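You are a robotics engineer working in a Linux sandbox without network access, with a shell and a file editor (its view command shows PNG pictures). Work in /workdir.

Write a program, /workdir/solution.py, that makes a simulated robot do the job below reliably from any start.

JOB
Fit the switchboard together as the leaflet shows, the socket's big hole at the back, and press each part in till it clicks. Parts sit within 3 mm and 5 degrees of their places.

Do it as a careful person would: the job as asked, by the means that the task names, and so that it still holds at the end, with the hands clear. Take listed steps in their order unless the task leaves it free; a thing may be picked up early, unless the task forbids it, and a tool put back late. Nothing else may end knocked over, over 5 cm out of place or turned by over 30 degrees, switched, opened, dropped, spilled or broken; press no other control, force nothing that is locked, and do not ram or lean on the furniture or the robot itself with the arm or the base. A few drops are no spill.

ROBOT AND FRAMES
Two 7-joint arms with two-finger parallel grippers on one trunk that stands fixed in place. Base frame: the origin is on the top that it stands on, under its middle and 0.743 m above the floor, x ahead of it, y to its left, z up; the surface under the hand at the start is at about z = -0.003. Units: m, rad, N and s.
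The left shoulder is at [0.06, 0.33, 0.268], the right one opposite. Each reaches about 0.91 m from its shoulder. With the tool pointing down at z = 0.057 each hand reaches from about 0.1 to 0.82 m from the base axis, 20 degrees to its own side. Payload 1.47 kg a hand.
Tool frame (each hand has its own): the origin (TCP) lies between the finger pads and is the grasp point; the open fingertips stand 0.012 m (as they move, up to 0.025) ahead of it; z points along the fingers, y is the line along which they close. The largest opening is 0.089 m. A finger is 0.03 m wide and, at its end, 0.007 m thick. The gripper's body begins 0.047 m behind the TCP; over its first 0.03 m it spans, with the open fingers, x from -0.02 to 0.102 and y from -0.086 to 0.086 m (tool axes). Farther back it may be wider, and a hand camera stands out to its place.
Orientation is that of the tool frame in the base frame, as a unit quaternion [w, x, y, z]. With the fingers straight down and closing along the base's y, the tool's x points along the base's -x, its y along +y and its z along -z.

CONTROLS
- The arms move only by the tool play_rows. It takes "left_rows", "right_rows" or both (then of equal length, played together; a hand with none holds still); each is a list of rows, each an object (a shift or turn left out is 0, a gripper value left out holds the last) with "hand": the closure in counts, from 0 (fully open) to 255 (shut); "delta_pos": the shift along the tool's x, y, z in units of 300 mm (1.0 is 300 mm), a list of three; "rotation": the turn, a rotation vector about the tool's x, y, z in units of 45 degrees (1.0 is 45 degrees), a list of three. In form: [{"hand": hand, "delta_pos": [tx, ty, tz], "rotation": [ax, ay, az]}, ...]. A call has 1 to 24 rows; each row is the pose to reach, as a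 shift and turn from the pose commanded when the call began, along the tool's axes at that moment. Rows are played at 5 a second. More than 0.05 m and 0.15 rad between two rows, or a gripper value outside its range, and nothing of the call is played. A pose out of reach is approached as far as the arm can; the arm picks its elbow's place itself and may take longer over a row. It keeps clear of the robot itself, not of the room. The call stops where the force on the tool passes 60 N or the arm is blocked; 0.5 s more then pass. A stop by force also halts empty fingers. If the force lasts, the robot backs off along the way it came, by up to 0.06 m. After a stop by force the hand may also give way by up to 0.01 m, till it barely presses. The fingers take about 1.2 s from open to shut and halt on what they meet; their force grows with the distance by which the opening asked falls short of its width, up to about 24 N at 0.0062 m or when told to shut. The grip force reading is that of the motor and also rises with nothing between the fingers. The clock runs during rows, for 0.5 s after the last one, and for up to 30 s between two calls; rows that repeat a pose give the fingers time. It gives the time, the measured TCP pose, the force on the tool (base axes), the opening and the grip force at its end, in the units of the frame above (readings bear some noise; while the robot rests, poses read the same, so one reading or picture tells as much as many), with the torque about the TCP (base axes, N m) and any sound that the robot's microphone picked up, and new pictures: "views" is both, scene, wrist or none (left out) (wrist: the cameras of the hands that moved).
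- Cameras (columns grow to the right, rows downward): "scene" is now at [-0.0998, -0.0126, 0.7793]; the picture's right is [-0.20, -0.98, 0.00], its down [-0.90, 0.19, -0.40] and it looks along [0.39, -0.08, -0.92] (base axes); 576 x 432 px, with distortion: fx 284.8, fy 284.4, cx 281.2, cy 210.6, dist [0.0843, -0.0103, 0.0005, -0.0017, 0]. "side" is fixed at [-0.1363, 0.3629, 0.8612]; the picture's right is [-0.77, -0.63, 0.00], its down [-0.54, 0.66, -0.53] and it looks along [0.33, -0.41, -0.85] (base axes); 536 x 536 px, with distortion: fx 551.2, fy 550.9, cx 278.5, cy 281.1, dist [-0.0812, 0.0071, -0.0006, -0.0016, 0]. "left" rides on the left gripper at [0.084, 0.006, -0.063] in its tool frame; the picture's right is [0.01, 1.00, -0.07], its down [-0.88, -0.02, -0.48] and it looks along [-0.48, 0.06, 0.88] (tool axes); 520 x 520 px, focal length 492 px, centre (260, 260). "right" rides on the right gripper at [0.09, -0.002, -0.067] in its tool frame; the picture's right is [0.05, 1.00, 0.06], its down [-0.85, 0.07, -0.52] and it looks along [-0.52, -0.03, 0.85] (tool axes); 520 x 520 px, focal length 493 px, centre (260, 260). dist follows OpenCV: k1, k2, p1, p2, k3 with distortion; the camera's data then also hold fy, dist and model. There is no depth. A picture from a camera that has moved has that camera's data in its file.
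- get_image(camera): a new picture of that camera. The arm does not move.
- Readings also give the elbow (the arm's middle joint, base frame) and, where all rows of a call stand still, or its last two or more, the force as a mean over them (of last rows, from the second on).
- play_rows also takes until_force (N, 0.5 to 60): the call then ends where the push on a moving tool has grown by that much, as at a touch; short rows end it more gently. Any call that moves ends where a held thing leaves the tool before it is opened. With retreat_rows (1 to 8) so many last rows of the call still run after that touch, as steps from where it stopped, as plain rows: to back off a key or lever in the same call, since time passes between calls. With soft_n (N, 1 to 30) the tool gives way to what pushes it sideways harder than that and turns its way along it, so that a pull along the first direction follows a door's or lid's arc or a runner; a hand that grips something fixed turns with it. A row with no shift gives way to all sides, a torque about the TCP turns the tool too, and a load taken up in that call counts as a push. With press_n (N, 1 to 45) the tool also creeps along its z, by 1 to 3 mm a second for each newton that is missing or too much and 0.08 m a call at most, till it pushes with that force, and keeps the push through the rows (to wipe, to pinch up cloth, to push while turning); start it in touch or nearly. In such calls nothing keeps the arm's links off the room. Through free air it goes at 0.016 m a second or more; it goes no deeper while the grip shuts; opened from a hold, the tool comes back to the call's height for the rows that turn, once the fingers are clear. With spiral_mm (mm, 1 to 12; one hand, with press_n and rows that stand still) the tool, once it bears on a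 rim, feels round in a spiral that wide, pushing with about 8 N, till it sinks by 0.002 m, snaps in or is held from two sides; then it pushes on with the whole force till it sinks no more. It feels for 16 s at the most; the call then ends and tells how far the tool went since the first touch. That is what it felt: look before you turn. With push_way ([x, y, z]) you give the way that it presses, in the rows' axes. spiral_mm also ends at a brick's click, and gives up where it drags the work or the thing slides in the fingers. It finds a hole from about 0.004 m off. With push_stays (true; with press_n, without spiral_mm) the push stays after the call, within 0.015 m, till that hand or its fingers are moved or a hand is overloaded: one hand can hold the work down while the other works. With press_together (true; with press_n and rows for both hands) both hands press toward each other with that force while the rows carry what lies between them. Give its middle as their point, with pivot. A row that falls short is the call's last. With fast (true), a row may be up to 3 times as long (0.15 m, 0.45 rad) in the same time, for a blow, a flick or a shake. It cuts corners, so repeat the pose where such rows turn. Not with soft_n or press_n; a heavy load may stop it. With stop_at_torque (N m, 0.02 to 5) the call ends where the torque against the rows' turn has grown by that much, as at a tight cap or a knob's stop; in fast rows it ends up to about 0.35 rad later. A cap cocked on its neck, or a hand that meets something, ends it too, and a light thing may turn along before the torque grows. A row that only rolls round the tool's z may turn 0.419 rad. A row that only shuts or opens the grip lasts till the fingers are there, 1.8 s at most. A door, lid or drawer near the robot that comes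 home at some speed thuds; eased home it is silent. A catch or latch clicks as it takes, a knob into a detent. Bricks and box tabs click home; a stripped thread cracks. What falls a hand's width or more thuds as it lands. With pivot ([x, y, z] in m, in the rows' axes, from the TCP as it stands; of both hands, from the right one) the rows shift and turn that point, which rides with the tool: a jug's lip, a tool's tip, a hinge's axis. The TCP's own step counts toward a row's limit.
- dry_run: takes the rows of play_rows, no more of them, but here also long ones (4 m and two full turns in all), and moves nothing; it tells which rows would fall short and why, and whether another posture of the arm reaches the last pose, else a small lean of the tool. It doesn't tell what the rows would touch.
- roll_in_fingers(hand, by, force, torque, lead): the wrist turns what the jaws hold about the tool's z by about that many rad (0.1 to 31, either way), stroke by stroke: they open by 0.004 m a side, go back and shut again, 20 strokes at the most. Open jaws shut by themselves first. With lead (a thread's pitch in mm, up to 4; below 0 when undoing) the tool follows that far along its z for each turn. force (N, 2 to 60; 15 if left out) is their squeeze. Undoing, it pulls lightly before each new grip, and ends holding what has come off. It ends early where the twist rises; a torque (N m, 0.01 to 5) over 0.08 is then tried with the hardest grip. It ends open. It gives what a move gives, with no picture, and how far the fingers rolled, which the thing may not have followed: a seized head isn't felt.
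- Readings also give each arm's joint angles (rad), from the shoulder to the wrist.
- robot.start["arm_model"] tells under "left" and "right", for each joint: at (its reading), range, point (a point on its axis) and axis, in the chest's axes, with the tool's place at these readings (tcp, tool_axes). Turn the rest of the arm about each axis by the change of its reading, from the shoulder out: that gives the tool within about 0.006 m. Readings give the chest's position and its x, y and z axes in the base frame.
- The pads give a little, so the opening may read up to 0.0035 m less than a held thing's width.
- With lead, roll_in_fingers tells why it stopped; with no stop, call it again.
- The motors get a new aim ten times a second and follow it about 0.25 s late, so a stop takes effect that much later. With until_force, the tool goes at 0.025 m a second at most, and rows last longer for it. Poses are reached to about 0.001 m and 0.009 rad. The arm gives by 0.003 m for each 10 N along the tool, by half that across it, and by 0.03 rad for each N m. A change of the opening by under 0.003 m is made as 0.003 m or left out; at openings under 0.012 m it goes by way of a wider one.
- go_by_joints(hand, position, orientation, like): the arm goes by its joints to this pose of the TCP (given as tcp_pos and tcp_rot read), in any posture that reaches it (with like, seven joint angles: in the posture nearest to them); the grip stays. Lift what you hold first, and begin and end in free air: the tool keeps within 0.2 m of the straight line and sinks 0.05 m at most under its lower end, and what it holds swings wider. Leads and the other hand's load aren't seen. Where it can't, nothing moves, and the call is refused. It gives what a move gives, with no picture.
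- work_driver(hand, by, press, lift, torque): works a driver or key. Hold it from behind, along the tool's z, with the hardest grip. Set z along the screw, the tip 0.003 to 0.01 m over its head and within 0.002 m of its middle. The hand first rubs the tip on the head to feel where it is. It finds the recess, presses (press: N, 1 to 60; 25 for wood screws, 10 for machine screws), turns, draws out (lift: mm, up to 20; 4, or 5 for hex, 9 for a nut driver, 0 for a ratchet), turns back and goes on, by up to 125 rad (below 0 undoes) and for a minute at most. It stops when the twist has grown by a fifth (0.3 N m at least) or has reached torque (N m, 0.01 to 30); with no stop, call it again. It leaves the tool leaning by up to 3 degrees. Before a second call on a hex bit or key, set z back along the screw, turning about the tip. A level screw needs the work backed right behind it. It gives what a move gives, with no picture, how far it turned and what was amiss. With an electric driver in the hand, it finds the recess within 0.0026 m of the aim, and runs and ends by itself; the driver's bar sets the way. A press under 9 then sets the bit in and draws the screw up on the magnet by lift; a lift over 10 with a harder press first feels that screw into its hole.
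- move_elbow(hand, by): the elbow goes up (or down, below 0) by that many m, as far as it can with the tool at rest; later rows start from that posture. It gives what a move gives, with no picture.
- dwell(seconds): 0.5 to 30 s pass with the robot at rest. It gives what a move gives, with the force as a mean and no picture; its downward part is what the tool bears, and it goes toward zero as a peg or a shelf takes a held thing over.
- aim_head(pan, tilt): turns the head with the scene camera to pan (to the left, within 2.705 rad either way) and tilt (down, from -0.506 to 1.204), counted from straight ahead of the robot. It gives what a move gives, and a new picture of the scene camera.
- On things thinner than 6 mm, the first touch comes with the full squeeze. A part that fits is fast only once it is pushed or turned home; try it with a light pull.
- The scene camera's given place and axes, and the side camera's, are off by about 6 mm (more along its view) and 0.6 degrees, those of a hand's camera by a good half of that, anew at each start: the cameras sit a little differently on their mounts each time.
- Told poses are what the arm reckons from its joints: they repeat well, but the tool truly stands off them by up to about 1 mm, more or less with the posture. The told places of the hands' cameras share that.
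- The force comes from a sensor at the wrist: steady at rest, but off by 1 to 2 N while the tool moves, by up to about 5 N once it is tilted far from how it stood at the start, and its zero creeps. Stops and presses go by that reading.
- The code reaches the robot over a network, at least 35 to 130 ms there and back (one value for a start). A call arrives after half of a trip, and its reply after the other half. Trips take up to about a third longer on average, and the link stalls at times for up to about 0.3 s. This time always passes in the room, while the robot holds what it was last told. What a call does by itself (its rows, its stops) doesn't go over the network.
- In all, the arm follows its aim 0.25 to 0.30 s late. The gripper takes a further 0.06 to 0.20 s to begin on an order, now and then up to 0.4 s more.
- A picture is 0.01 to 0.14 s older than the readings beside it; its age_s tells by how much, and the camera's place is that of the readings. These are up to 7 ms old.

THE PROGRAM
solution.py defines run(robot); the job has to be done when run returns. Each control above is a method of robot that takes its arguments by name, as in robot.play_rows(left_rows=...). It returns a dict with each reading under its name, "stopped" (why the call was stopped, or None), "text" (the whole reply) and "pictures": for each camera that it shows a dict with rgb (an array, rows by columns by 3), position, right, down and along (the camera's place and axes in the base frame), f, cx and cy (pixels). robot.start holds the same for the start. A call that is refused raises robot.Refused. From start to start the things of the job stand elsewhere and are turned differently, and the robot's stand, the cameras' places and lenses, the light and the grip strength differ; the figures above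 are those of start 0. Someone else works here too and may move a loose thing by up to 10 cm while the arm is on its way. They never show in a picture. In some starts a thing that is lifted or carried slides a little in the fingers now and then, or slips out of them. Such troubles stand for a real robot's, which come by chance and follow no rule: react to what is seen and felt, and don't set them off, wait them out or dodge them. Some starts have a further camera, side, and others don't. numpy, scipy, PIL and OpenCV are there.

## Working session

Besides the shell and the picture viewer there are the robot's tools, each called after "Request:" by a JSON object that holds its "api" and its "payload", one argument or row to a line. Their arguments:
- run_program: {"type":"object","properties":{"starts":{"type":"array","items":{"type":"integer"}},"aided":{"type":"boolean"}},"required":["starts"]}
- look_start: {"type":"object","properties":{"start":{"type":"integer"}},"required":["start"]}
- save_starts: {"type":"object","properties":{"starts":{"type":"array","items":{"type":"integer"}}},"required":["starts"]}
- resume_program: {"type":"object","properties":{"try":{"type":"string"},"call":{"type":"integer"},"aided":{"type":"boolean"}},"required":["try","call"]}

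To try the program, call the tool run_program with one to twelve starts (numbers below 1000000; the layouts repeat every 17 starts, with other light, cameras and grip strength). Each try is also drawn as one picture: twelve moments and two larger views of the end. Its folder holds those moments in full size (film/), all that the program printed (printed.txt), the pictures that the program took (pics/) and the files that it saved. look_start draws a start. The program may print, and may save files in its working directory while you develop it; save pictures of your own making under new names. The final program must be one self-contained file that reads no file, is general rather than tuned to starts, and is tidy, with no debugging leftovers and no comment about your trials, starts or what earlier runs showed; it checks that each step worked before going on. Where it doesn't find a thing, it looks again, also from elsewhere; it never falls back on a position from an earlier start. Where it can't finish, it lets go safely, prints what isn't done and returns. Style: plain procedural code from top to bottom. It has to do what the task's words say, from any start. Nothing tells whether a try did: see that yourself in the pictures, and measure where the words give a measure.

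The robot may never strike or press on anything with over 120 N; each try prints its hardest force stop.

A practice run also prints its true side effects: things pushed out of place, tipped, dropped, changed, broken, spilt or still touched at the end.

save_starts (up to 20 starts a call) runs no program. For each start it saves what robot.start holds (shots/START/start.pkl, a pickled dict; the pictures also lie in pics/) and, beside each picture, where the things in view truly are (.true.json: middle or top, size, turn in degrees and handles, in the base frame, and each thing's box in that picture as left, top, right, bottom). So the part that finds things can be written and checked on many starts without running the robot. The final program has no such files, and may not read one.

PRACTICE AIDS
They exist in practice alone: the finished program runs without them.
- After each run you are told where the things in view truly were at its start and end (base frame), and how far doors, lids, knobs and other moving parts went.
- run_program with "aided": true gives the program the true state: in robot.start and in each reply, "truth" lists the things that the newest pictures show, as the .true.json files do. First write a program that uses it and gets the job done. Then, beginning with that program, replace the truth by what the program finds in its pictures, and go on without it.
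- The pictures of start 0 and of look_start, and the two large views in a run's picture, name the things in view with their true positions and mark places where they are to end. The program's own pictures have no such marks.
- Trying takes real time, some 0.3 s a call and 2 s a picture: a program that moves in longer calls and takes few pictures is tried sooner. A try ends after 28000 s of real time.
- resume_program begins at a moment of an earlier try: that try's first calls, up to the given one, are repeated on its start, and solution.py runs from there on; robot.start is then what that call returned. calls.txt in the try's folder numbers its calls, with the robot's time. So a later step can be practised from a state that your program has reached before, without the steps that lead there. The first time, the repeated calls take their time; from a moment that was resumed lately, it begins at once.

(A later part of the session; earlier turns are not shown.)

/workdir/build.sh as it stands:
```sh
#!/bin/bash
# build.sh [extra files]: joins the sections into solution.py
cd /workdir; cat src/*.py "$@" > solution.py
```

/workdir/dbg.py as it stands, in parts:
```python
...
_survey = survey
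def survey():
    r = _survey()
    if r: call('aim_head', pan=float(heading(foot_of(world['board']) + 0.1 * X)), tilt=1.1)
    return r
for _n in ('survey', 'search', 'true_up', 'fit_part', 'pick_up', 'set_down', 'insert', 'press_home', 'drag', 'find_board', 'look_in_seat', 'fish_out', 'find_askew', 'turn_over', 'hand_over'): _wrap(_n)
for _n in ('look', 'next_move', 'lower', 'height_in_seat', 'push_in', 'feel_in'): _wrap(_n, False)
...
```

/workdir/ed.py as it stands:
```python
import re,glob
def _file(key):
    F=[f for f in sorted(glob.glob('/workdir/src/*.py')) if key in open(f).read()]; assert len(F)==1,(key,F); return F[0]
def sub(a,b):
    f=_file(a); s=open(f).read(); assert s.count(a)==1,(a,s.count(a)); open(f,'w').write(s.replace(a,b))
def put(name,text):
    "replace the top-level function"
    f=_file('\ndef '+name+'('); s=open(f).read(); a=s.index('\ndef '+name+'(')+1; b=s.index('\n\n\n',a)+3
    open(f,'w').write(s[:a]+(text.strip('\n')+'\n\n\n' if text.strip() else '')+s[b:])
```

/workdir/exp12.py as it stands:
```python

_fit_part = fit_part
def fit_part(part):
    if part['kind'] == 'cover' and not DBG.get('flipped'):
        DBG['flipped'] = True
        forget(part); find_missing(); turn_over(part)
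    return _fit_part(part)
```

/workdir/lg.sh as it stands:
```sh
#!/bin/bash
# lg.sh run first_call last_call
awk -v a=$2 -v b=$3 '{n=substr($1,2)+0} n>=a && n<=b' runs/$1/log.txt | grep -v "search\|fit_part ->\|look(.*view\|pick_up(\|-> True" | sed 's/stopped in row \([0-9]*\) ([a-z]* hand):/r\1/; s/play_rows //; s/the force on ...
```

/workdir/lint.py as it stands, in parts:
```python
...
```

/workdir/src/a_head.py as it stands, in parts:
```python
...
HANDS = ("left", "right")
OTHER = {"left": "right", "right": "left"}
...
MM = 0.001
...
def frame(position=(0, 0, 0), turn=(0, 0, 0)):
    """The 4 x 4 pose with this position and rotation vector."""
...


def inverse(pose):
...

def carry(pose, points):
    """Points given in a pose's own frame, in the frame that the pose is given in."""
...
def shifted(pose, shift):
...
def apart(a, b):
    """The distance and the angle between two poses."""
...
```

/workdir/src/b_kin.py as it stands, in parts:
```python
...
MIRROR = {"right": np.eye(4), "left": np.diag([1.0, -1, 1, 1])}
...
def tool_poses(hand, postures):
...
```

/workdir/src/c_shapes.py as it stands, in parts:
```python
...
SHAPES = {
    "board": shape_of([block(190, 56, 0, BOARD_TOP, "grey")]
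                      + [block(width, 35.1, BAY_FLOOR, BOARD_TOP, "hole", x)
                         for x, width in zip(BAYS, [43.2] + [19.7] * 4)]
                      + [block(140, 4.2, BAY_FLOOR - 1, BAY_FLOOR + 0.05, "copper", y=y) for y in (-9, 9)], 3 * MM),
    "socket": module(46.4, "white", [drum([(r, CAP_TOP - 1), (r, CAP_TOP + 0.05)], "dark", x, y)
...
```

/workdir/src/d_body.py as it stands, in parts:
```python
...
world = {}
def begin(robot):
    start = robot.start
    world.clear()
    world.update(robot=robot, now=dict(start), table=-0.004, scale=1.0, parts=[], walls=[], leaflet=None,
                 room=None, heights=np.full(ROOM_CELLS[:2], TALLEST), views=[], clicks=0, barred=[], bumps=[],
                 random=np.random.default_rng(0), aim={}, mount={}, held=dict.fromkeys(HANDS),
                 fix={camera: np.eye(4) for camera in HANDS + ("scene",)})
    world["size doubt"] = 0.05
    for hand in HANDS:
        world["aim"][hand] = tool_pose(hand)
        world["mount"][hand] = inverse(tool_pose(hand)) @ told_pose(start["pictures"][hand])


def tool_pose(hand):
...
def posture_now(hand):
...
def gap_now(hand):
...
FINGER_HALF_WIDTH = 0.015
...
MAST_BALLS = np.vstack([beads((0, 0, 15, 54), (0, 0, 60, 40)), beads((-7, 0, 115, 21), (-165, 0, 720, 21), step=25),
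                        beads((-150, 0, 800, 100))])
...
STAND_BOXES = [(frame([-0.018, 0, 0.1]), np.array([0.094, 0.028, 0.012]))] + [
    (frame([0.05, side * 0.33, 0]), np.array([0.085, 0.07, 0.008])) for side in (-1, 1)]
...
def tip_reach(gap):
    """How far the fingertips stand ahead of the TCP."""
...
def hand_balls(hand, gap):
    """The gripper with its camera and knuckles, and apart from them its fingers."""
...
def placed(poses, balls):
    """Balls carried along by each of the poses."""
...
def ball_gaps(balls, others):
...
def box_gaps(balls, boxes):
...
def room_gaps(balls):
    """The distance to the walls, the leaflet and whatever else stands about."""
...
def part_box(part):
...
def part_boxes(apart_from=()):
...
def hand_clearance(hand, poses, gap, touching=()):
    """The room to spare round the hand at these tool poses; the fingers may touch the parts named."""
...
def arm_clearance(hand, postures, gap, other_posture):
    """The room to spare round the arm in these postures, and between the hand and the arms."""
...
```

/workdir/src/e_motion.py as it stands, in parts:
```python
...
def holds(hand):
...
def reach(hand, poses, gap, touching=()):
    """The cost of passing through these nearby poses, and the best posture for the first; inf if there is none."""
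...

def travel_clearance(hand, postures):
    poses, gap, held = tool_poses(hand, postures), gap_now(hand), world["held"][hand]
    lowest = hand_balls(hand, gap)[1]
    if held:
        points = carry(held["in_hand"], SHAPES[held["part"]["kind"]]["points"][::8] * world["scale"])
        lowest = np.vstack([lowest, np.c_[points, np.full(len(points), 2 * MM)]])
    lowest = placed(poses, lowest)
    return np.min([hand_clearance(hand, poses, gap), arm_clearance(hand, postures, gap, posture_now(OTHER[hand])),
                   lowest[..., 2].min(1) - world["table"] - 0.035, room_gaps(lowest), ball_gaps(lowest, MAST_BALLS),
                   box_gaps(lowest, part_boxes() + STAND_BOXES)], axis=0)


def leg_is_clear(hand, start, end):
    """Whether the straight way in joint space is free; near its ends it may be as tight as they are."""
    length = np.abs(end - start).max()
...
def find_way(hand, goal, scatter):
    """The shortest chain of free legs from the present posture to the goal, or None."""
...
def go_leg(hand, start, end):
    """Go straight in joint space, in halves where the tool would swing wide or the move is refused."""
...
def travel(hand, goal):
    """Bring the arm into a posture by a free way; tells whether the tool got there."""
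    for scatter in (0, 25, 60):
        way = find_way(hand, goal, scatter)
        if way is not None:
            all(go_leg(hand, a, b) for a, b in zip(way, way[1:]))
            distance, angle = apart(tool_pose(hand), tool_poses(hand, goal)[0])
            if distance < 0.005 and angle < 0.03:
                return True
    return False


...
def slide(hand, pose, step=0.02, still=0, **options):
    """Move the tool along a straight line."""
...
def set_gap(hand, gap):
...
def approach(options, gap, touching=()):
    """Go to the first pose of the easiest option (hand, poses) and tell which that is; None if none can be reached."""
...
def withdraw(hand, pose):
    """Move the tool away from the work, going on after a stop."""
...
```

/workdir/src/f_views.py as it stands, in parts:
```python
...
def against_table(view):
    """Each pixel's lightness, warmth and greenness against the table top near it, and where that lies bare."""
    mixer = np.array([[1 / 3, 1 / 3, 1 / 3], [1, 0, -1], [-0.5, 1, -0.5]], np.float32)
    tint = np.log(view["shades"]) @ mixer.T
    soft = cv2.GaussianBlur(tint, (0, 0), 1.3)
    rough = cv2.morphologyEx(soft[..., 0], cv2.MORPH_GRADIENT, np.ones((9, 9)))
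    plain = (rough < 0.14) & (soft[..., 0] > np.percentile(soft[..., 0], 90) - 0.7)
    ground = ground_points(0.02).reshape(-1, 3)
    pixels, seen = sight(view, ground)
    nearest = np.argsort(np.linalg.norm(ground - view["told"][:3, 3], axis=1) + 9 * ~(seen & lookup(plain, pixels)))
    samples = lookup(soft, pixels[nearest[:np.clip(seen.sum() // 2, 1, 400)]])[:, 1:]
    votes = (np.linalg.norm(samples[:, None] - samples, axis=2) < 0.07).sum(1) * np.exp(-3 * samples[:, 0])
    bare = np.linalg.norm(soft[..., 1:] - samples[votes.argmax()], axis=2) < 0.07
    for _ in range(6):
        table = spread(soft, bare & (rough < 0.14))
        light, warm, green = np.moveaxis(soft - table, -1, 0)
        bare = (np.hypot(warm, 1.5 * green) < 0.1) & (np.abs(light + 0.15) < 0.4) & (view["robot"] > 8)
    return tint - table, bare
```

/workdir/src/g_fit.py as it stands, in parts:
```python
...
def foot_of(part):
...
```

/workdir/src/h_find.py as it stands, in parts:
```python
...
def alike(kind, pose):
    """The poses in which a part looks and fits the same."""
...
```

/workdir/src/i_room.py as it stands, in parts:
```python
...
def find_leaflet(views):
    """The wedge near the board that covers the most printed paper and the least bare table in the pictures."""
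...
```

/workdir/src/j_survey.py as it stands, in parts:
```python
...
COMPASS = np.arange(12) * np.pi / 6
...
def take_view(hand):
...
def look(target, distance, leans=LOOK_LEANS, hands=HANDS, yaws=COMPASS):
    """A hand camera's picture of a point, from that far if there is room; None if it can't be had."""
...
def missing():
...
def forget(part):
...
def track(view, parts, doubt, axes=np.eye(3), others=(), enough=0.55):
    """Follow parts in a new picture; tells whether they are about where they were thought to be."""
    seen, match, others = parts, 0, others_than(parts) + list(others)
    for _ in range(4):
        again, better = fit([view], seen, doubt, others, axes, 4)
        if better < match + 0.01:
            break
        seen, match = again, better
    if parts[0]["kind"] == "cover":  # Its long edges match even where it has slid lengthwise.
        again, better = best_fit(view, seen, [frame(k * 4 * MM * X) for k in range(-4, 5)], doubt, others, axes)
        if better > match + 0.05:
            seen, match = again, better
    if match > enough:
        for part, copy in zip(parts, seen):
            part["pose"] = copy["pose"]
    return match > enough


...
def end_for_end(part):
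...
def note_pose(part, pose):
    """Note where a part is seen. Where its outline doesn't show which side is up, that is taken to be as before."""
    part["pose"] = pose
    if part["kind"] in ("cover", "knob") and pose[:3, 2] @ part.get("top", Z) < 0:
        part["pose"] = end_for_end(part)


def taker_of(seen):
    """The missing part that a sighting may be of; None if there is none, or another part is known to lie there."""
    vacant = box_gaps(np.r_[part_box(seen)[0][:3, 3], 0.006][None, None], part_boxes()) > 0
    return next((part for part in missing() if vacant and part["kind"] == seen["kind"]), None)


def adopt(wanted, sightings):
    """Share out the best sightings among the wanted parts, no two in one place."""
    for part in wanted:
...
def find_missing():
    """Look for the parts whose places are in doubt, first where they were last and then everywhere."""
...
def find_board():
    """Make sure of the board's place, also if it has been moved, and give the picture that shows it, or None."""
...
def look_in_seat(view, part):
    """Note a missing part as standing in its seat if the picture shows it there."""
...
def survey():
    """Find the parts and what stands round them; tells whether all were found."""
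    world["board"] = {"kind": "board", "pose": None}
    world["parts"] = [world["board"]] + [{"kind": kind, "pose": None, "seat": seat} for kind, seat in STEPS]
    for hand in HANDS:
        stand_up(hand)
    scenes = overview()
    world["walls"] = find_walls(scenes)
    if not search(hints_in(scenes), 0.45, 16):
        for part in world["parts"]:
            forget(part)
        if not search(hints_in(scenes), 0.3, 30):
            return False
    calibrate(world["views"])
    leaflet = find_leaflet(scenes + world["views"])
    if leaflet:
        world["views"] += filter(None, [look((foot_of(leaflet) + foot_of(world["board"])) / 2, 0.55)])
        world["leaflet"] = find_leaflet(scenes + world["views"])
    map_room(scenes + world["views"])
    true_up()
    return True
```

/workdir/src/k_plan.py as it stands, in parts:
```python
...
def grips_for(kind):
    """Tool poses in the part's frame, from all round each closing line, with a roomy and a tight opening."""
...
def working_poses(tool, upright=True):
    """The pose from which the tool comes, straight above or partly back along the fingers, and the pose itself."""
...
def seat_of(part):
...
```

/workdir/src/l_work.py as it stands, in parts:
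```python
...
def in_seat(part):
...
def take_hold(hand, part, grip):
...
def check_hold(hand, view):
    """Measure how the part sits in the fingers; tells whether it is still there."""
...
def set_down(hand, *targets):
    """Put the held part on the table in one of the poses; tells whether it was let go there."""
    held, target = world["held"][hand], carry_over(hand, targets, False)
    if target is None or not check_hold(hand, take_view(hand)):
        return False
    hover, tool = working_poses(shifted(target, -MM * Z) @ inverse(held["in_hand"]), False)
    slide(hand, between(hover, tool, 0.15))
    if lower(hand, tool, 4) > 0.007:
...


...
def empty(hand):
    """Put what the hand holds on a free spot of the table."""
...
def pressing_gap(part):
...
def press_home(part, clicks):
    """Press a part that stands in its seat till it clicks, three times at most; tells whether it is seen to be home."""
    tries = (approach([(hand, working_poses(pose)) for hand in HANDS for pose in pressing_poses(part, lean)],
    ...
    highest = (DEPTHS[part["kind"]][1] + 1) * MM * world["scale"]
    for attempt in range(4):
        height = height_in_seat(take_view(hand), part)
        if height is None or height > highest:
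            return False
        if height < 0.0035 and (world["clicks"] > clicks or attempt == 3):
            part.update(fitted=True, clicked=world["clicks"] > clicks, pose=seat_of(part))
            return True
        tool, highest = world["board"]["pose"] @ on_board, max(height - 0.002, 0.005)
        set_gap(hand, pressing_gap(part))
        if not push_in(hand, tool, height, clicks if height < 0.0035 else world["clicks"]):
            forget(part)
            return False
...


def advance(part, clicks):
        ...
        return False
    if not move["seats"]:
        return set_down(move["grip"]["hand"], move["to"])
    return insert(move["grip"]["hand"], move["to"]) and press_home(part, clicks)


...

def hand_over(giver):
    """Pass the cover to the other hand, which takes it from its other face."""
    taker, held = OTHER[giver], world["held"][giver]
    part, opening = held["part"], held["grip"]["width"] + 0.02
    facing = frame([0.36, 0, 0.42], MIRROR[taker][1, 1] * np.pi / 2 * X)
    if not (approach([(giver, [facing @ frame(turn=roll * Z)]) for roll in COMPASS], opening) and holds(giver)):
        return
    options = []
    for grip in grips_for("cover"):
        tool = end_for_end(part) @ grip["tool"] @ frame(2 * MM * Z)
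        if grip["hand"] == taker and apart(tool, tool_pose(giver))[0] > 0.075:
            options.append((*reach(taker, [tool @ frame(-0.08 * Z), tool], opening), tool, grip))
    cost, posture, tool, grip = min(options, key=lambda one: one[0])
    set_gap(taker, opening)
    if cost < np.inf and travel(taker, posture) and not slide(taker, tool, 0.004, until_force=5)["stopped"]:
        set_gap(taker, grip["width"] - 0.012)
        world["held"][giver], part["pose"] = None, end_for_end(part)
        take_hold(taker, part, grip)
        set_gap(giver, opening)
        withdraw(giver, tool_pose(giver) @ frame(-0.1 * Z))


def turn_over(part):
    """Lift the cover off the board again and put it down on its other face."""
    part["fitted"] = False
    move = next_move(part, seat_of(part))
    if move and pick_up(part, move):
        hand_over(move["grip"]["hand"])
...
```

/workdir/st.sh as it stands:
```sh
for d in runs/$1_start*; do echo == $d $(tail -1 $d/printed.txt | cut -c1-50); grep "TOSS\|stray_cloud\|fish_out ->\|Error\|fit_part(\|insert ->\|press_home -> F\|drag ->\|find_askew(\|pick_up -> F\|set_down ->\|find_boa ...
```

```bash
cd /workdir && export OMP_NUM_THREADS=1 && cat > e12.py <<'EOF'
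from ed import *
sub('''    """Each pixel's lightness, warmth and greenness against the table top near it, and where that lies bare."""
''','''    """Each pixel's lightness, warmth and greenness against the table top near it, and where that lies bare.

    A picture filled by something warmer in colour than this camera usually sees shows no table at all."""
''')
sub('''    return tint - table, bare
''','''    warmths = world["warmths"].setdefault(view["camera"], [])
    warmths.append(samples[votes.argmax(), 0])
    return tint - table, bare & (warmths[-1] < np.median(warmths) + 0.12)
''')
sub('''random=np.random.default_rng(0), aim={}, mount={}, held''','''random=np.random.default_rng(0), aim={}, mount={}, warmths={}, held''')
sub('''    leaflet = find_leaflet(scenes + world["views"])
    if leaflet:
        world["views"] += filter(None, [look((foot_of(leaflet) + foot_of(world["board"])) / 2, 0.55)])
        world["leaflet"] = find_leaflet(scenes + world["views"])
    map_room''','''    place_leaflet(scenes)
    map_room''')
sub('''def survey():''','''def place_leaflet(scenes):
    """Find the leaflet with a further look toward it, or to all sides of the board if it hasn't shown yet."""
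    leaflet, places = find_leaflet(scenes + world["views"]), carry(world["board"]["pose"], 0.17 * np.array([X, Y, -X, -Y]))
    if leaflet:
        places = [(foot_of(leaflet) + foot_of(world["board"])) / 2]
    world["views"] += filter(None, [look(place, 0.55) for place in places])
    world["leaflet"] = find_leaflet(scenes + world["views"]) or leaflet


def survey():''')
sub('''    leaflet, places = find_leaflet(scenes + world["views"]), carry(world["board"]["pose"], 0.17 * np.array([X, Y, -X, -Y]))
    if leaflet:
        places = [(foot_of(leaflet) + foot_of(world["board"])) / 2]
''','''    leaflet = find_leaflet(scenes + world["views"])
    sides = carry(world["board"]["pose"], 0.17 * np.array([X, Y, -X, -Y]))
    places = [(foot_of(leaflet) + foot_of(world["board"])) / 2] if leaflet else sides
''')
put('taker_of','''
def taker_of(seen):
    """The missing part that a sighting may be of; None if there is none, or a wall or another part is there."""
    middle = part_box(seen)[0][:3, 3]
    vacant = (box_gaps(np.r_[middle, 0.006][None, None], part_boxes()) > 0
              and all(middle[:2] @ normal < offset - 0.02 for normal, offset in world["walls"]))
    return next((part for part in missing() if vacant and part["kind"] == seen["kind"]), None)
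''')
sub('''    for scatter in (0, 25, 60):
        way = find_way(hand, goal, scatter)
        if way is not None:
            all(go_leg(hand, a, b) for a, b in zip(way, way[1:]))
            distance, angle = apart(tool_pose(hand), tool_poses(hand, goal)[0])
''','''    pose = tool_poses(hand, goal)[0]
    for scatter in (0, 25, 60):
        way = find_way(hand, goal, scatter)
        if way is not None and all(np.linalg.norm(pose[:3, 3] - bump) > 0.12 for bump in world["bumps"]):
            all(go_leg(hand, a, b) for a, b in zip(way, way[1:]))
            distance, angle = apart(tool_pose(hand), pose)
''')
sub('''    """Press a part that stands in its seat till it clicks, three times at most; tells whether it is seen to be home."""''',
'''    """Press a part that stands in its seat till it clicks, or a few times; tells whether it is seen to be home."""''')
sub('''    for attempt in range(4):
        height = height_in_seat''','''    for _ in range(4):
        height = height_in_seat''')
sub('''        if height < 0.0035 and (world["clicks"] > clicks or attempt == 3):
''','''        enough = 1 if part["kind"] == "cover" and height < 0.0005 else 3
        if height < 0.0035 and (world["clicks"] > clicks or part["pushes"] >= enough):
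''')
sub('''        set_gap(hand, pressing_gap(part))
        if not push_in''','''        set_gap(hand, pressing_gap(part))
        part["pushes"] += 1
        if not push_in''')
sub('''    if not move["seats"]:
        return set_down''','''    part["pushes"] = 0
    if not move["seats"]:
        return set_down''')
put('fit_part','''
def take_stock(part):
    """After a step has gone wrong, empty the hands and look in the part's seat; tells whether the board is found."""
    for hand in HANDS:
        empty(hand)
    view = find_board()
    forget(part)
    if view and np.linalg.norm((part["last"] - seat_of(part)[:3, 3])[:2]) < 0.06:
        look_in_seat(view, part)
    return bool(view)


def fit_part(part):
    """Bring a part into its seat, by way of the table where the grip has to change, and press it home."""
    clicks, presses, part["pushes"] = world["clicks"], 0, 0
    for _ in range(30):
        if not in_seat(part):
            forget(part)
        find_missing()
        if part["pose"] is None:
            part["pose"] = seat_of(part)  # The one place left where it can be, which the fingertips will tell.
            return press_home(part, clicks)
        upright = any(apart(pose, seat_of(part))[1] < 0.3 for pose in alike(part["kind"], part["pose"]))
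        presses = (presses + 1) % 3 if in_seat(part) and upright else 0
        if not ((press_home if presses else advance)(part, clicks) or take_stock(part)):
            return False
        if part.get("fitted"):
            return True
    return False
''')
EOF
python e12.py && ./build.sh && python lint.py | tail -5 | cut -c1-150; ./build.sh dbg.py exp12.py
```

```text
unused def run
long []
2130 lines
once ['copper', 'steel', 'brown', 'paper', '_tcp_pos', '_tcp_rot', 'down', 'along', '_joint angles', '_finger_gap', '_ft_force', 'nearest', 'heard', '
[]
```

Request:
{"api": "run_program", "payload": {
  "starts": [111,200,201,202]
}}

```text
start 111: the program ran to its end; ended at 860 s after 439 calls; force stops 0; side effects: none; picture: runs/038_start111/film.png
truly, at the start (base frame, m): switchboard back middle [0.401, -0.335, 0.01], turned 98.0 degrees; socket module middle [0.141, -0.444, 0.009], turned 144.0 degrees; switch module middle [0.277, -0.377, 0.005], turned 19.0 degrees; switch module middle [0.423, -0.615, 0.005], turned -166.0 degrees; pilot light module middle [0.15, -0.129, 0.005], turned 33.0 degrees; dimmer module middle [0.4, -0.122, 0.005], turned 49.0 degrees; cover plate middle [0.498, -0.297, -0.002], turned -91.0 degrees; dimmer knob middle [0.379, -0.528, 0.001], turned 89.0 degrees; green ledger middle [0.484, 0.211, 0.102], turned -133.0 degrees; switchboard leaflet middle [0.663, -0.211, 0.126], turned -95.0 degrees; black ledger middle [0.577, -0.775, 0.102], turned -106.0 degrees
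truly, at the end (base frame, m): switchboard back middle [0.395, -0.336, 0.01], turned 99.0 degrees; socket module middle [0.403, -0.386, 0.022], turned 98.0 degrees; switch module middle [0.394, -0.323, 0.023], turned 100.0 degrees; switch module middle [0.397, -0.348, 0.023], turned 99.0 degrees; pilot light module middle [0.389, -0.298, 0.023], turned 99.0 degrees; dimmer module middle [0.386, -0.274, 0.027], turned 99.0 degrees; cover plate middle [0.395, -0.336, 0.032], turned -81.0 degrees; dimmer knob middle [0.386, -0.274, 0.046], turned 141.0 degrees
The switchboard is fitted together.

start 200: the program ran to its end; ended at 851 s after 455 calls; force stops 0; side effects: none; picture: runs/038_start200/film.png
truly, at the start (base frame, m): switchboard back middle [0.337, 0.533, 0.013], turned 58.0 degrees; socket module middle [0.475, 0.481, 0.012], turned 126.0 degrees; switch module middle [0.207, 0.283, 0.008], turned -32.0 degrees; switch module middle [0.495, 0.616, 0.008], turned 76.0 degrees; pilot light module middle [0.473, 0.385, 0.008], turned 153.0 degrees; dimmer module middle [0.375, 0.405, 0.009], turned 111.0 degrees; cover plate middle [0.26, 0.574, 0.002], turned 50.0 degrees; dimmer knob middle [0.507, 0.775, 0.005], turned 126.0 degrees; switchboard leaflet middle [0.136, 0.682, 0.128], turned 55.0 degrees
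truly, at the end (base frame, m): switchboard back middle [0.337, 0.533, 0.013], turned 58.0 degrees; socket module middle [0.314, 0.496, 0.023], turned 58.0 degrees; switch module middle [0.343, 0.542, 0.024], turned 58.0 degrees; switch module middle [0.331, 0.524, 0.024], turned 58.0 degrees; pilot light module middle [0.354, 0.561, 0.024], turned 58.0 degrees; dimmer module middle [0.366, 0.579, 0.027], turned -122.0 degrees; cover plate middle [0.337, 0.533, 0.032], turned -122.0 degrees; dimmer knob middle [0.366, 0.579, 0.044], turned 154.0 degrees
The switchboard is fitted together.

start 201: the program ran to its end; ended at 1560 s after 832 calls; force stops 0; side effects: none; picture: runs/038_start201/film.png
truly, at the start (base frame, m): switchboard back middle [0.162, -0.071, 0.012], turned -79.0 degrees; socket module middle [0.273, -0.283, 0.011], turned -115.0 degrees; switch module middle [0.308, -0.1, 0.007], turned 140.0 degrees; switch module middle [0.281, -0.166, 0.007], turned -78.0 degrees; pilot light module middle [0.187, 0.086, 0.007], turned -9.0 degrees; dimmer module middle [0.237, 0.286, 0.008], turned 134.0 degrees; cover plate middle [0.326, 0.04, 0.001], turned -90.0 degrees; dimmer knob middle [0.174, -0.202, 0.004], turned -95.0 degrees; switchboard leaflet middle [0.508, 0.023, 0.137], turned -90.0 degrees; black ledger middle [0.379, -0.473, 0.075], turned 37.0 degrees
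truly, at the end (base frame, m): 
Not fitted: cover, knob

start 202: the program ran to its end; ended at 784 s after 427 calls; force stops 0; side effects: none; picture: runs/038_start202/film.png
truly, at the start (base frame, m): switchboard back middle [0.294, -0.071, 0.011], turned -24.0 degrees; socket module middle [0.276, -0.216, 0.01], turned 111.0 degrees; switch module middle [0.253, 0.112, 0.006], turned 5.0 degrees; switch module middle [0.459, -0.276, 0.006], turned -174.0 degrees; pilot light module middle [0.344, 0.062, 0.006], turned -102.0 degrees; dimmer module middle [0.468, 0.103, 0.006], turned 38.0 degrees; cover plate middle [0.468, -0.089, 0.0], turned -113.0 degrees; dimmer knob middle [0.364, -0.321, 0.002], turned 19.0 degrees; switchboard leaflet middle [0.65, -0.084, 0.127], turned -84.0 degrees; green ledger middle [0.432, 0.409, 0.02], turned -79.0 degrees; black ledger middle [0.467, -0.596, 0.102], turned -32.0 degrees
truly, at the end (base frame, m): switchboard back middle [0.302, -0.07, 0.011], turned -24.0 degrees; socket module middle [0.26, -0.051, 0.021], turned -24.0 degrees; switch module middle [0.291, -0.065, 0.022], turned -24.0 degrees; switch module middle [0.312, -0.075, 0.022], turned -24.0 degrees; pilot light module middle [0.333, -0.084, 0.022], turned -24.0 degrees; dimmer module middle [0.353, -0.093, 0.025], turned -23.0 degrees; cover plate middle [0.302, -0.07, 0.031], turned 156.0 degrees; dimmer knob middle [0.353, -0.093, 0.043], turned -10.0 degrees
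The switchboard is fitted together.
```

```bash
cd /workdir && ./st.sh 038 2000 | sed 's/.*#(cover)\(.*#(cover)\)/\1/' | cut -c1-600; grep -c "hand_over(" runs/038*/log.txt;  awk '/turn_over ->/{f=1} f' runs/038_start201/log.txt | grep -v "search\|look(.*view\|-> True\|bear [0-9-]\|track v[0-9]* [k]\|find_board\|look_in\|pick_up(\|held thing\|adopt cov:None\|until_force\|work_at" | sed 's/  */ /g' | cut -c1-110 | head -60
```

```text
== runs/038_start111 The switchboard is fitted together.
61 #(socket);75 pick_up:F;98 insert:T;113 #(switch);136 insert:T;150 #(switch);177 insert:T;192 #(pilot light);197 pick_up:F;226 set_down:T;253 insert:T;268 #(dimmer);292 insert:T;324 #(cover);328 fish_out:F;334 drag:T;349 insert:F;358 fish_out:F;364 drag:T;386 insert:T;402 #(knob);422 insert:T;

== runs/038_start200 The switchboard is fitted together.
62 #(socket);87 insert:T;102 #(switch);128 insert:T;143 #(switch);167 set_down:T;195 insert:T;209 #(pilot light);229 set_down:T;252 insert:T;266 #(dimmer);283 insert:F;290 set_down:T;317 insert:T;364 set_down:F;371 set_down:F;375 set_down:F;377 #(cover);411 insert:T;415 #(knob);435 insert:T;

== runs/038_start201 Not fitted: cover, knob
;338 pick_up:F;361 insert:T;401 #(cover);423 fish_out:T;437 fish_out:T;451 fish_out:T;465 fish_out:T;479 fish_out:T;493 fish_out:T;507 fish_out:T;521 fish_out:T;535 fish_out:T;549 fish_out:T;563 fish_out:T;577 fish_out:T;591 fish_out:T;605 fish_out:T;619 fish_out:T;633 fish_out:T;647 fish_out:T;661 fish_out:T;675 fish_out:T;689 fish_out:T;703 fish_out:T;717 fish_out:T;731 fish_out:T;745 fish_out:T;759 fish_out:T;773 fish_out:T;787 fish_out:T;801 fish_out:T;815 fish_out:T;829 fish_out:T;

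== runs/038_start202 The switchboard is fitted together.
;298 insert:T;312 press_home:F;350 set_down:T;350 #(cover);374 insert:T;387 #(knob);408 insert:T;

runs/038_start111/log.txt:1
runs/038_start200/log.txt:1
runs/038_start201/log.txt:2
runs/038_start202/log.txt:2
[327 616] turn_over -> None
[327 616] fit_part(cover)
[331 621] adopt cov:[0.25 0.119]/0.84/0
[331 621] next_move(cover, [ 0.1615 -0.0731 0.0268]) -> move(right n1 w52 lean 0/0 to [ 0.161 -0.073])
[338 632] track v46 cover 1 m0.31 mm [-16.5 -9.3 -0. ] deg [ 0. 0. -0.1] FAIL
[338 632] pick_up -> False
[342 638] track v47 board 6 m0.83 mm [-0. 0. 0.1] deg [0. 0. 0.] 
[345 644] adopt cov:[0.261 0.184]/0.87/0
[345 644] next_move(cover, [ 0.1619 -0.0724 0.0273]) -> move(right n1 w52 lean 0/0 to [ 0.162 -0.072])
[349 649] track v49 cover 1 m0.78 mm [ 0. -0.5 -0.2] deg [0. 0. 0.1] 
[351 654] lower(right, [0.2608 0.1841 0.0208]) -> 0.0001
[354 658] insert(right, [ 0.1619 -0.0724 0.0273])
[357 662] track v50 cover 1 m0.90 mm [-0.1 -0. 0.5] deg [-0.1 0.1 -0. ] 
[357 662] track v50 board 6 m0.73 mm [-0.1 0. -0.3] deg [0. 0. 0.1] 
[359 669] lower(right, [ 0.162 -0.0728 0.0516]) -> 0.0001
[359 669] feel_in(right, [ 0.162 -0.0728 0.0516], cover) -> 0.0001
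[361 672] press_home(cover, 5)
[365 676] track v51 board 6 m0.81 mm [-0.2 -0.1 0.1] deg [ 0. 0. -0.1] 
[365 676] track v51 cover 1 m0.88 mm [-0.4 0.3 -0.6] deg [-0.4 -0.3 -0.6] 
[365 676] height_in_seat(view51, cover) -> 0
[368 683] lower(right, [ 0.1616 -0.0725 0.0559], 5, 0.0020) -> 0.0035
[379 705] track v52 board 6 m0.76 mm [3.8 5.9 0.2] deg [ 0. 0. -0.3] 
[379 705] track v52 cover 1 m0.90 mm [-0.3 0.3 0.1] deg [-0.4 -0. 0.4] 
[379 705] height_in_seat(view52, cover) -> 0
[379 705] turn_over(cover)
[379 705] next_move(cover, [ 0.1654 -0.0666 0.0272]) -> move(right n1 w52 lean 0/0 to [ 0.165 -0.067])
[383 714] track v53 cover 1 m0.91 mm [-0.5 1. -0.9] deg [-0.2 -0.1 0.1] 
[385 719] lower(right, [ 0.1663 -0.0658 0.0502]) -> 0.0003
[388 723] hand_over(right)
[399 746] hand_over -> None
[401 749] turn_over -> None
[401 749] fit_part(cover)
[413 764] adopt cov:[0.333 0.17 ]/0.00/180
[413 764] next_move(cover, [ 0.1654 -0.0666 0.0272]) -> None
[413 764] fish_out(cover)
[416 771] lower(left, [0.3334 0.1704 0.0223]) -> 0.0002
[421 781] lower(left, [ 0.2497 0.1202 -0.0028]) -> 0.0254
[427 789] adopt cov:[0.25 0.121]/0.00/180
[427 789] next_move(cover, [ 0.1654 -0.0666 0.0272]) -> None
[427 789] fish_out(cover)
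[430 797] lower(left, [0.2503 0.1206 0.0223]) -> -0.0001
[435 807] lower(left, [ 0.2496 0.12 -0.0028]) -> 0.0249
[441 815] adopt cov:[0.25 0.119]/0.00/180
[441 815] next_move(cover, [ 0.1654 -0.0666 0.0272]) -> None
[441 815] fish_out(cover)
[444 824] lower(left, [0.2497 0.1194 0.0223]) -> 0.0002
[449 834] lower(left, [ 0.25 0.1206 -0.0028]) -> 0.0255
[455 842] adopt cov:[0.25 0.12]/0.00/180
[455 842] next_move(cover, [ 0.1654 -0.0666 0.0272]) -> None
[455 842] fish_out(cover)
[458 850] lower(left, [0.2502 0.1197 0.0224]) -> 0.0000
[463 860] lower(left, [ 0.2501 0.1202 -0.0028]) -> 0.0253
[469 868] adopt cov:[0.251 0.12 ]/0.00/180
[469 868] next_move(cover, [ 0.1654 -0.0666 0.0272]) -> None
[469 868] fish_out(cover)
[472 876] lower(left, [0.2507 0.1202 0.0224]) -> 0.0002
[477 886] lower(left, [ 0.2503 0.1205 -0.0028]) -> 0.0256
[483 894] adopt cov:[0.25 0.12]/0.00/180
[483 894] next_move(cover, [ 0.1654 -0.0666 0.0272]) -> None
[483 894] fish_out(cover)
```

View /workdir/runs/038_start201/film.png

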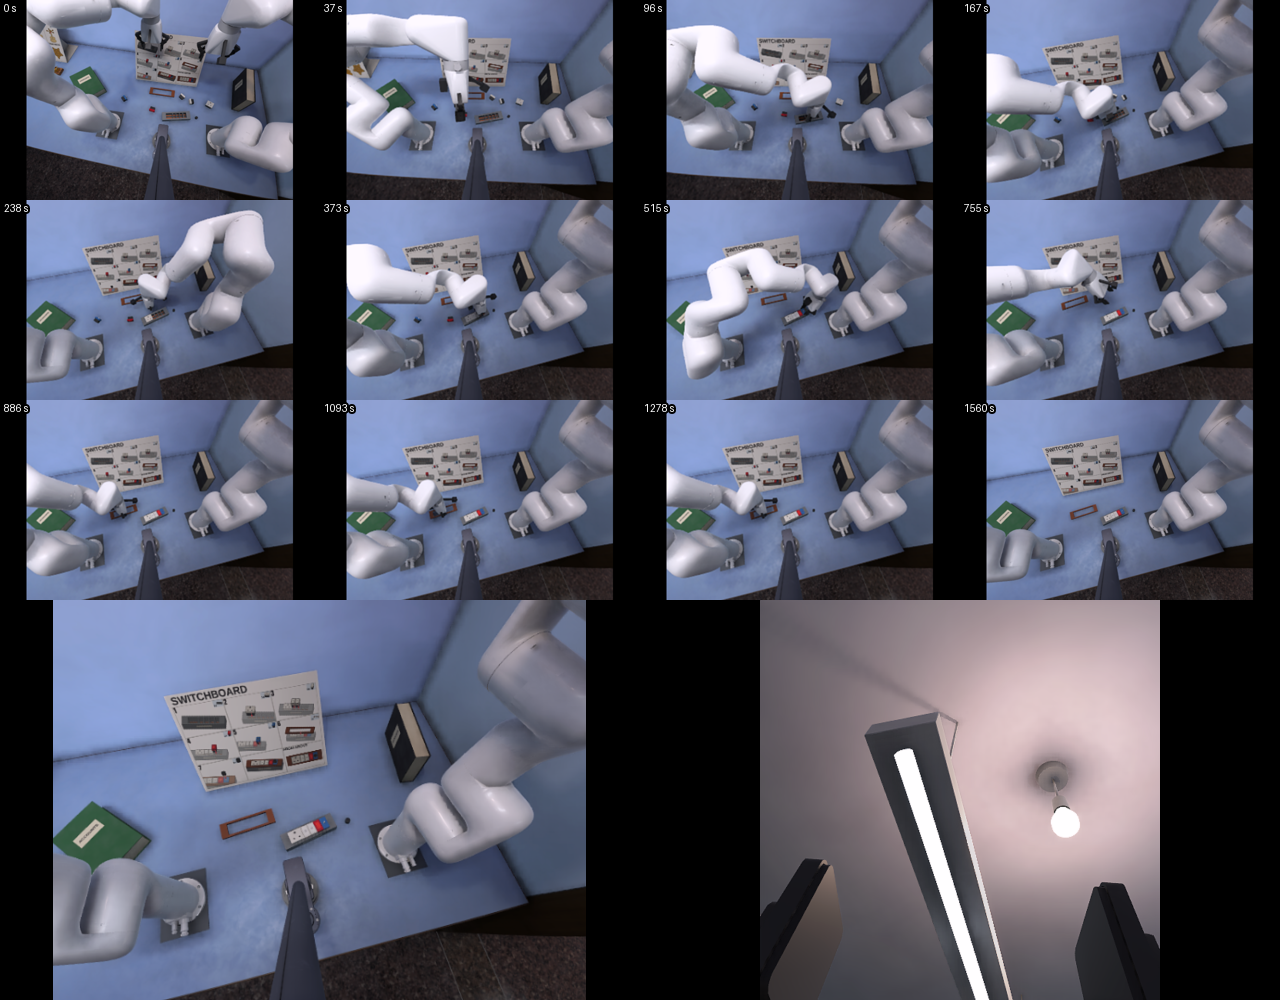

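```bash
cd /workdir && export OMP_NUM_THREADS=1 && ./lg.sh 038_start111 300 352 140 | grep -v "bear\|board" | tail -32; ./lg.sh 038_start200 338 382 140; ./lg.sh 038_start201 388 413 140; sed -n '389,402p' runs/038_start201/calls.txt | tr '\n' ';'
```

```text
[301 596] ! {} snap [0.3845, -0.2664, 0.0634] [8.0, 2.9, 16.2] 0.0168 
[302 598] ! {} r1 the held thing left [0.3824, -0.2667, 0.0635] [-1.0, 0.8, 2.3] 0.0161 
[306 602] track v46 dimmer 1 m0.92 mm [-0.6 0.2 1.3] deg [-0.3 2.1 0.1] 
[306 602] height_in_seat(view46, dimmer) -> 0.0013
[310 608] adopt cov:[ 0.498 -0.296]/0.83/0
[310 608] turn_over(cover)
[310 608] next_move(cover, [ 0.3974 -0.3341 0.0273]) -> move(right n1 w60 lean 0/0 to [ 0.397 -0.334])
[314 612] track v48 cover 1 m0.86 mm [ 0. 0. -0.1] deg [0. 0. 0.1] 
[316 618] lower(right, [ 0.498 -0.2965 0.0162]) -> 0.0003
[319 622] hand_over(right)
[320 624] ! go_by_joints {} stopped (right hand): the held thing left the tool [0.4277, -0.3016, 0.1333] [0.8, 1.1, 0.2] 0.0481 
[322 628] hand_over -> None
[324 631] turn_over -> None
[324 631] fit_part(cover)
[328 636] adopt cov:[ 0.459 -0.311]/0.85/0
[328 636] next_move(cover, [ 0.3974 -0.3341 0.0273]) -> None
[328 636] fish_out(cover)
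[328 636] fish_out -> False
[328 636] drag(cover)
[332 648] ! {'uf': 2} r24 F [0.4652, -0.3104, 0.0229] [0.7, 0.9, 0.2] 0.0488 
[332 648] lower(right, [ 0.4651 -0.3111 0.0214], 2, 0.0010) -> 0.0015
[333 651] ! {'press_n': 3} [0.508, -0.2861, 0.0222] [-0.5, 0.5, 3.1] 0.0492 
[338 657] adopt cov:[ 0.504 -0.291]/0.90/0
[338 657] next_move(cover, [ 0.3974 -0.3341 0.0273]) -> move(right n1 w60 lean 0/0 to [ 0.397 -0.334])
[342 663] track v51 cover 1 m0.88 mm [ 0.2 0. -0.1] deg [0. 0. 0.] 
[344 668] lower(right, [ 0.504 -0.2906 0.0162]) -> -0.0003
[347 673] insert(right, [ 0.3974 -0.3341 0.0273])
[348 676] ! go_by_joints {} stopped (right hand): the held thing left the tool [0.4119, -0.3304, 0.0986] [0.6, 1.0, -0.2] 0.0467 
[349 678] carry_over(right, [1], True) -> None
[349 678] insert -> False
[340 639] track v54 cover 1 m0.87 mm [ 0.2 -0.6 0.2] deg [0. 0. 0.] 
[342 645] lower(left, [0.2597 0.5751 0.022 ]) -> -0.0004
[345 649] hand_over(left)
[355 671] hand_over -> None
[355 671] set_down(right, [ 0.37 0.22 -0.0022], [ 0.37 0.22 -0.0022], [ 0.37 0.22 -0.0022])
[361 680] track v55 cover 1 m0.94 mm [-5.5 0.9 -7.5] deg [ 0. 3.2 -0.2] 
[363 685] ! {'uf': 4} r12 F [0.2894, 0.2191, 0.0217] [-0.2, 0.0, -0.2] 0.0515 
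[363 685] lower(right, [0.2895 0.2195 0.0069], 4) -> 0.0148
[364 686] set_down -> False
[364 686] set_down(right, [ 0.37 0.32 -0.0022], [ 0.37 0.32 -0.0022], [ 0.37 0.32 -0.0022])
[368 690] track v56 cover 1 m0.93 mm [-0.5 -0.2 -0.7] deg [-0.1 -0.3 -0. ] 
[370 694] ! {'uf': 4} r12 F [0.2995, 0.2794, 0.0216] [-0.2, 0.1, 0.0] 0.0515 
[370 694] lower(right, [0.3 0.2793 0.0067], 4) -> 0.0149
[371 696] set_down -> False
[371 696] set_down(right, [ 0.45 0.38 -0.0022], [ 0.45 0.38 -0.0022], [ 0.45 0.38 -0.0022])
[373 700] ! go_by_joints {} stopped (right hand): the held thing left the tool [0.416, 0.2637, 0.1043] [-0.5, 0.6, 0.0] 0.04 
[375 706] carry_over(right, [24], False) -> None
[375 706] set_down -> False
[377 709] turn_over -> None
[377 709] fit_part(cover)
[388 723] hand_over(right)
[394 735] ! go_by_joints {} stopped (right hand): the held thing left the tool thud [0.424, 0.0641, 0.3644] [0.0, 1.0, -1.8] 0.072 
[399 746] hand_over -> None
[401 749] turn_over -> None
[401 749] fit_part(cover)
[407 757] track v54 knob 1 m0.93 mm [ 0.3 0.1 -0. ] deg [ 0. 0. -0.] 
[407 757] adopt cov:None
[410 760] adopt cov:None
[413 764] adopt cov:[0.333 0.17 ]/0.00/180
[413 764] next_move(cover, [ 0.1654 -0.0666 0.0272]) -> None
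[413 764] fish_out(cover)
389 733.1 s go_by_joints;390 734.9 s go_by_joints;391 736.2 s go_by_joints;392 740.8 s play_rows;393 742.4 s play_rows;394 743.8 s play_rows;395 746.2 s play_rows;396 747.8 s play_rows;397 749.0 s play_rows;398 751.0 s go_by_joints;399 752.8 s go_by_joints;400 754.7 s go_by_joints;401 756.1 s play_rows;402 757.1 s dwell;
```

```bash
cd /workdir && export OMP_NUM_THREADS=1 && cat > e13.py <<'EOF'
from ed import *
put('travel_clearance','''
def travel_clearance(hand, postures):
    poses, gap, held = tool_poses(hand, postures), gap_now(hand), world["held"][hand]
    bulk, lowest = hand_balls(hand, gap)
    if held:
        points = carry(held["in_hand"], SHAPES[held["part"]["kind"]]["points"][::8] * world["scale"])
        lowest = np.vstack([lowest, np.c_[points, np.full(len(points), 2 * MM)]])
    bulk, lowest = placed(poses, bulk), placed(poses, lowest)
    other_load = [part_box(load["part"]) for load in [world["held"][OTHER[hand]]] if load]
    return np.min([hand_clearance(hand, poses, gap), arm_clearance(hand, postures, gap, posture_now(OTHER[hand])),
                   lowest[..., 2].min(1) - world["table"] - 0.035, room_gaps(lowest), ball_gaps(lowest, MAST_BALLS),
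                   box_gaps(lowest, part_boxes() + STAND_BOXES),
                   box_gaps(np.hstack([bulk, lowest]), other_load) - 0.04], axis=0)
''')
put('hand_over','''
def hand_over(giver):
    """Pass the cover to the other hand, which takes it from its other face."""
    taker, held = OTHER[giver], world["held"][giver]
    part, width = held["part"], held["grip"]["width"]
    facing = frame([0.36, 0, 0.42], MIRROR[taker][1, 1] * np.pi / 2 * X)
    if not (approach([(giver, [facing @ frame(turn=roll * Z)]) for roll in COMPASS], width)
            and check_hold(giver, take_view(giver))):
        return
    options = []
    for grip in grips_for("cover"):
        tool = end_for_end(part) @ grip["tool"] @ frame(2 * MM * Z)
        if grip["hand"] == taker and apart(tool, tool_pose(giver))[0] > 0.074 * world["scale"]:
            options.append((*reach(taker, [tool @ frame(-0.08 * Z), tool], width + 0.02), tool, grip))
    cost, posture, tool, grip = min(options, key=lambda one: one[0])
    set_gap(taker, width + 0.02)
    if cost == np.inf or not travel(taker, posture):
        return
    if not slide(taker, tool, 0.004, until_force=5)["stopped"]:
        set_gap(taker, width - 0.012)
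    if abs(gap_now(taker) - width) < 0.004:
        world["held"][giver], part["pose"] = None, end_for_end(part)
        take_hold(taker, part, grip)
    free = giver if holds(taker) else taker
    set_gap(free, width + 0.02)
    withdraw(free, tool_pose(free) @ frame(-0.1 * Z))
''')
sub('''    hover, tool = working_poses(shifted(target, -MM * Z) @ inverse(held["in_hand"]), False)
''','''    tool = target @ inverse(held["in_hand"])
    tips = carry(tool, tip_reach(gap_now(hand)) * Z)[2] - FINGER_HALF_WIDTH * abs(tool[2, 0])
    hover, tool = working_poses(shifted(tool, max(world["table"] - tips, -MM) * Z), False)
''')
sub('''    if part["kind"] in ("cover", "knob") and pose[:3, 2] @ part.get("top", Z) < 0:
''','''    if part["kind"] in ("cover", "knob") and pose[:3, 2] @ (part.get("top", Z) if part["kind"] == "knob" else Z) < 0:
''')
sub('''    """Note where a part is seen. Where its outline doesn't show which side is up, that is taken to be as before."""''',
'''    """Note where a part is seen. The cover is taken to lie face up, and the knob to point the way it did before."""''')
EOF
python e13.py && ./build.sh && python lint.py | tail -5 | head -3 | cut -c1-150; ./build.sh dbg.py exp12.py
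```

```text
unused def run
long []
2139 lines
```

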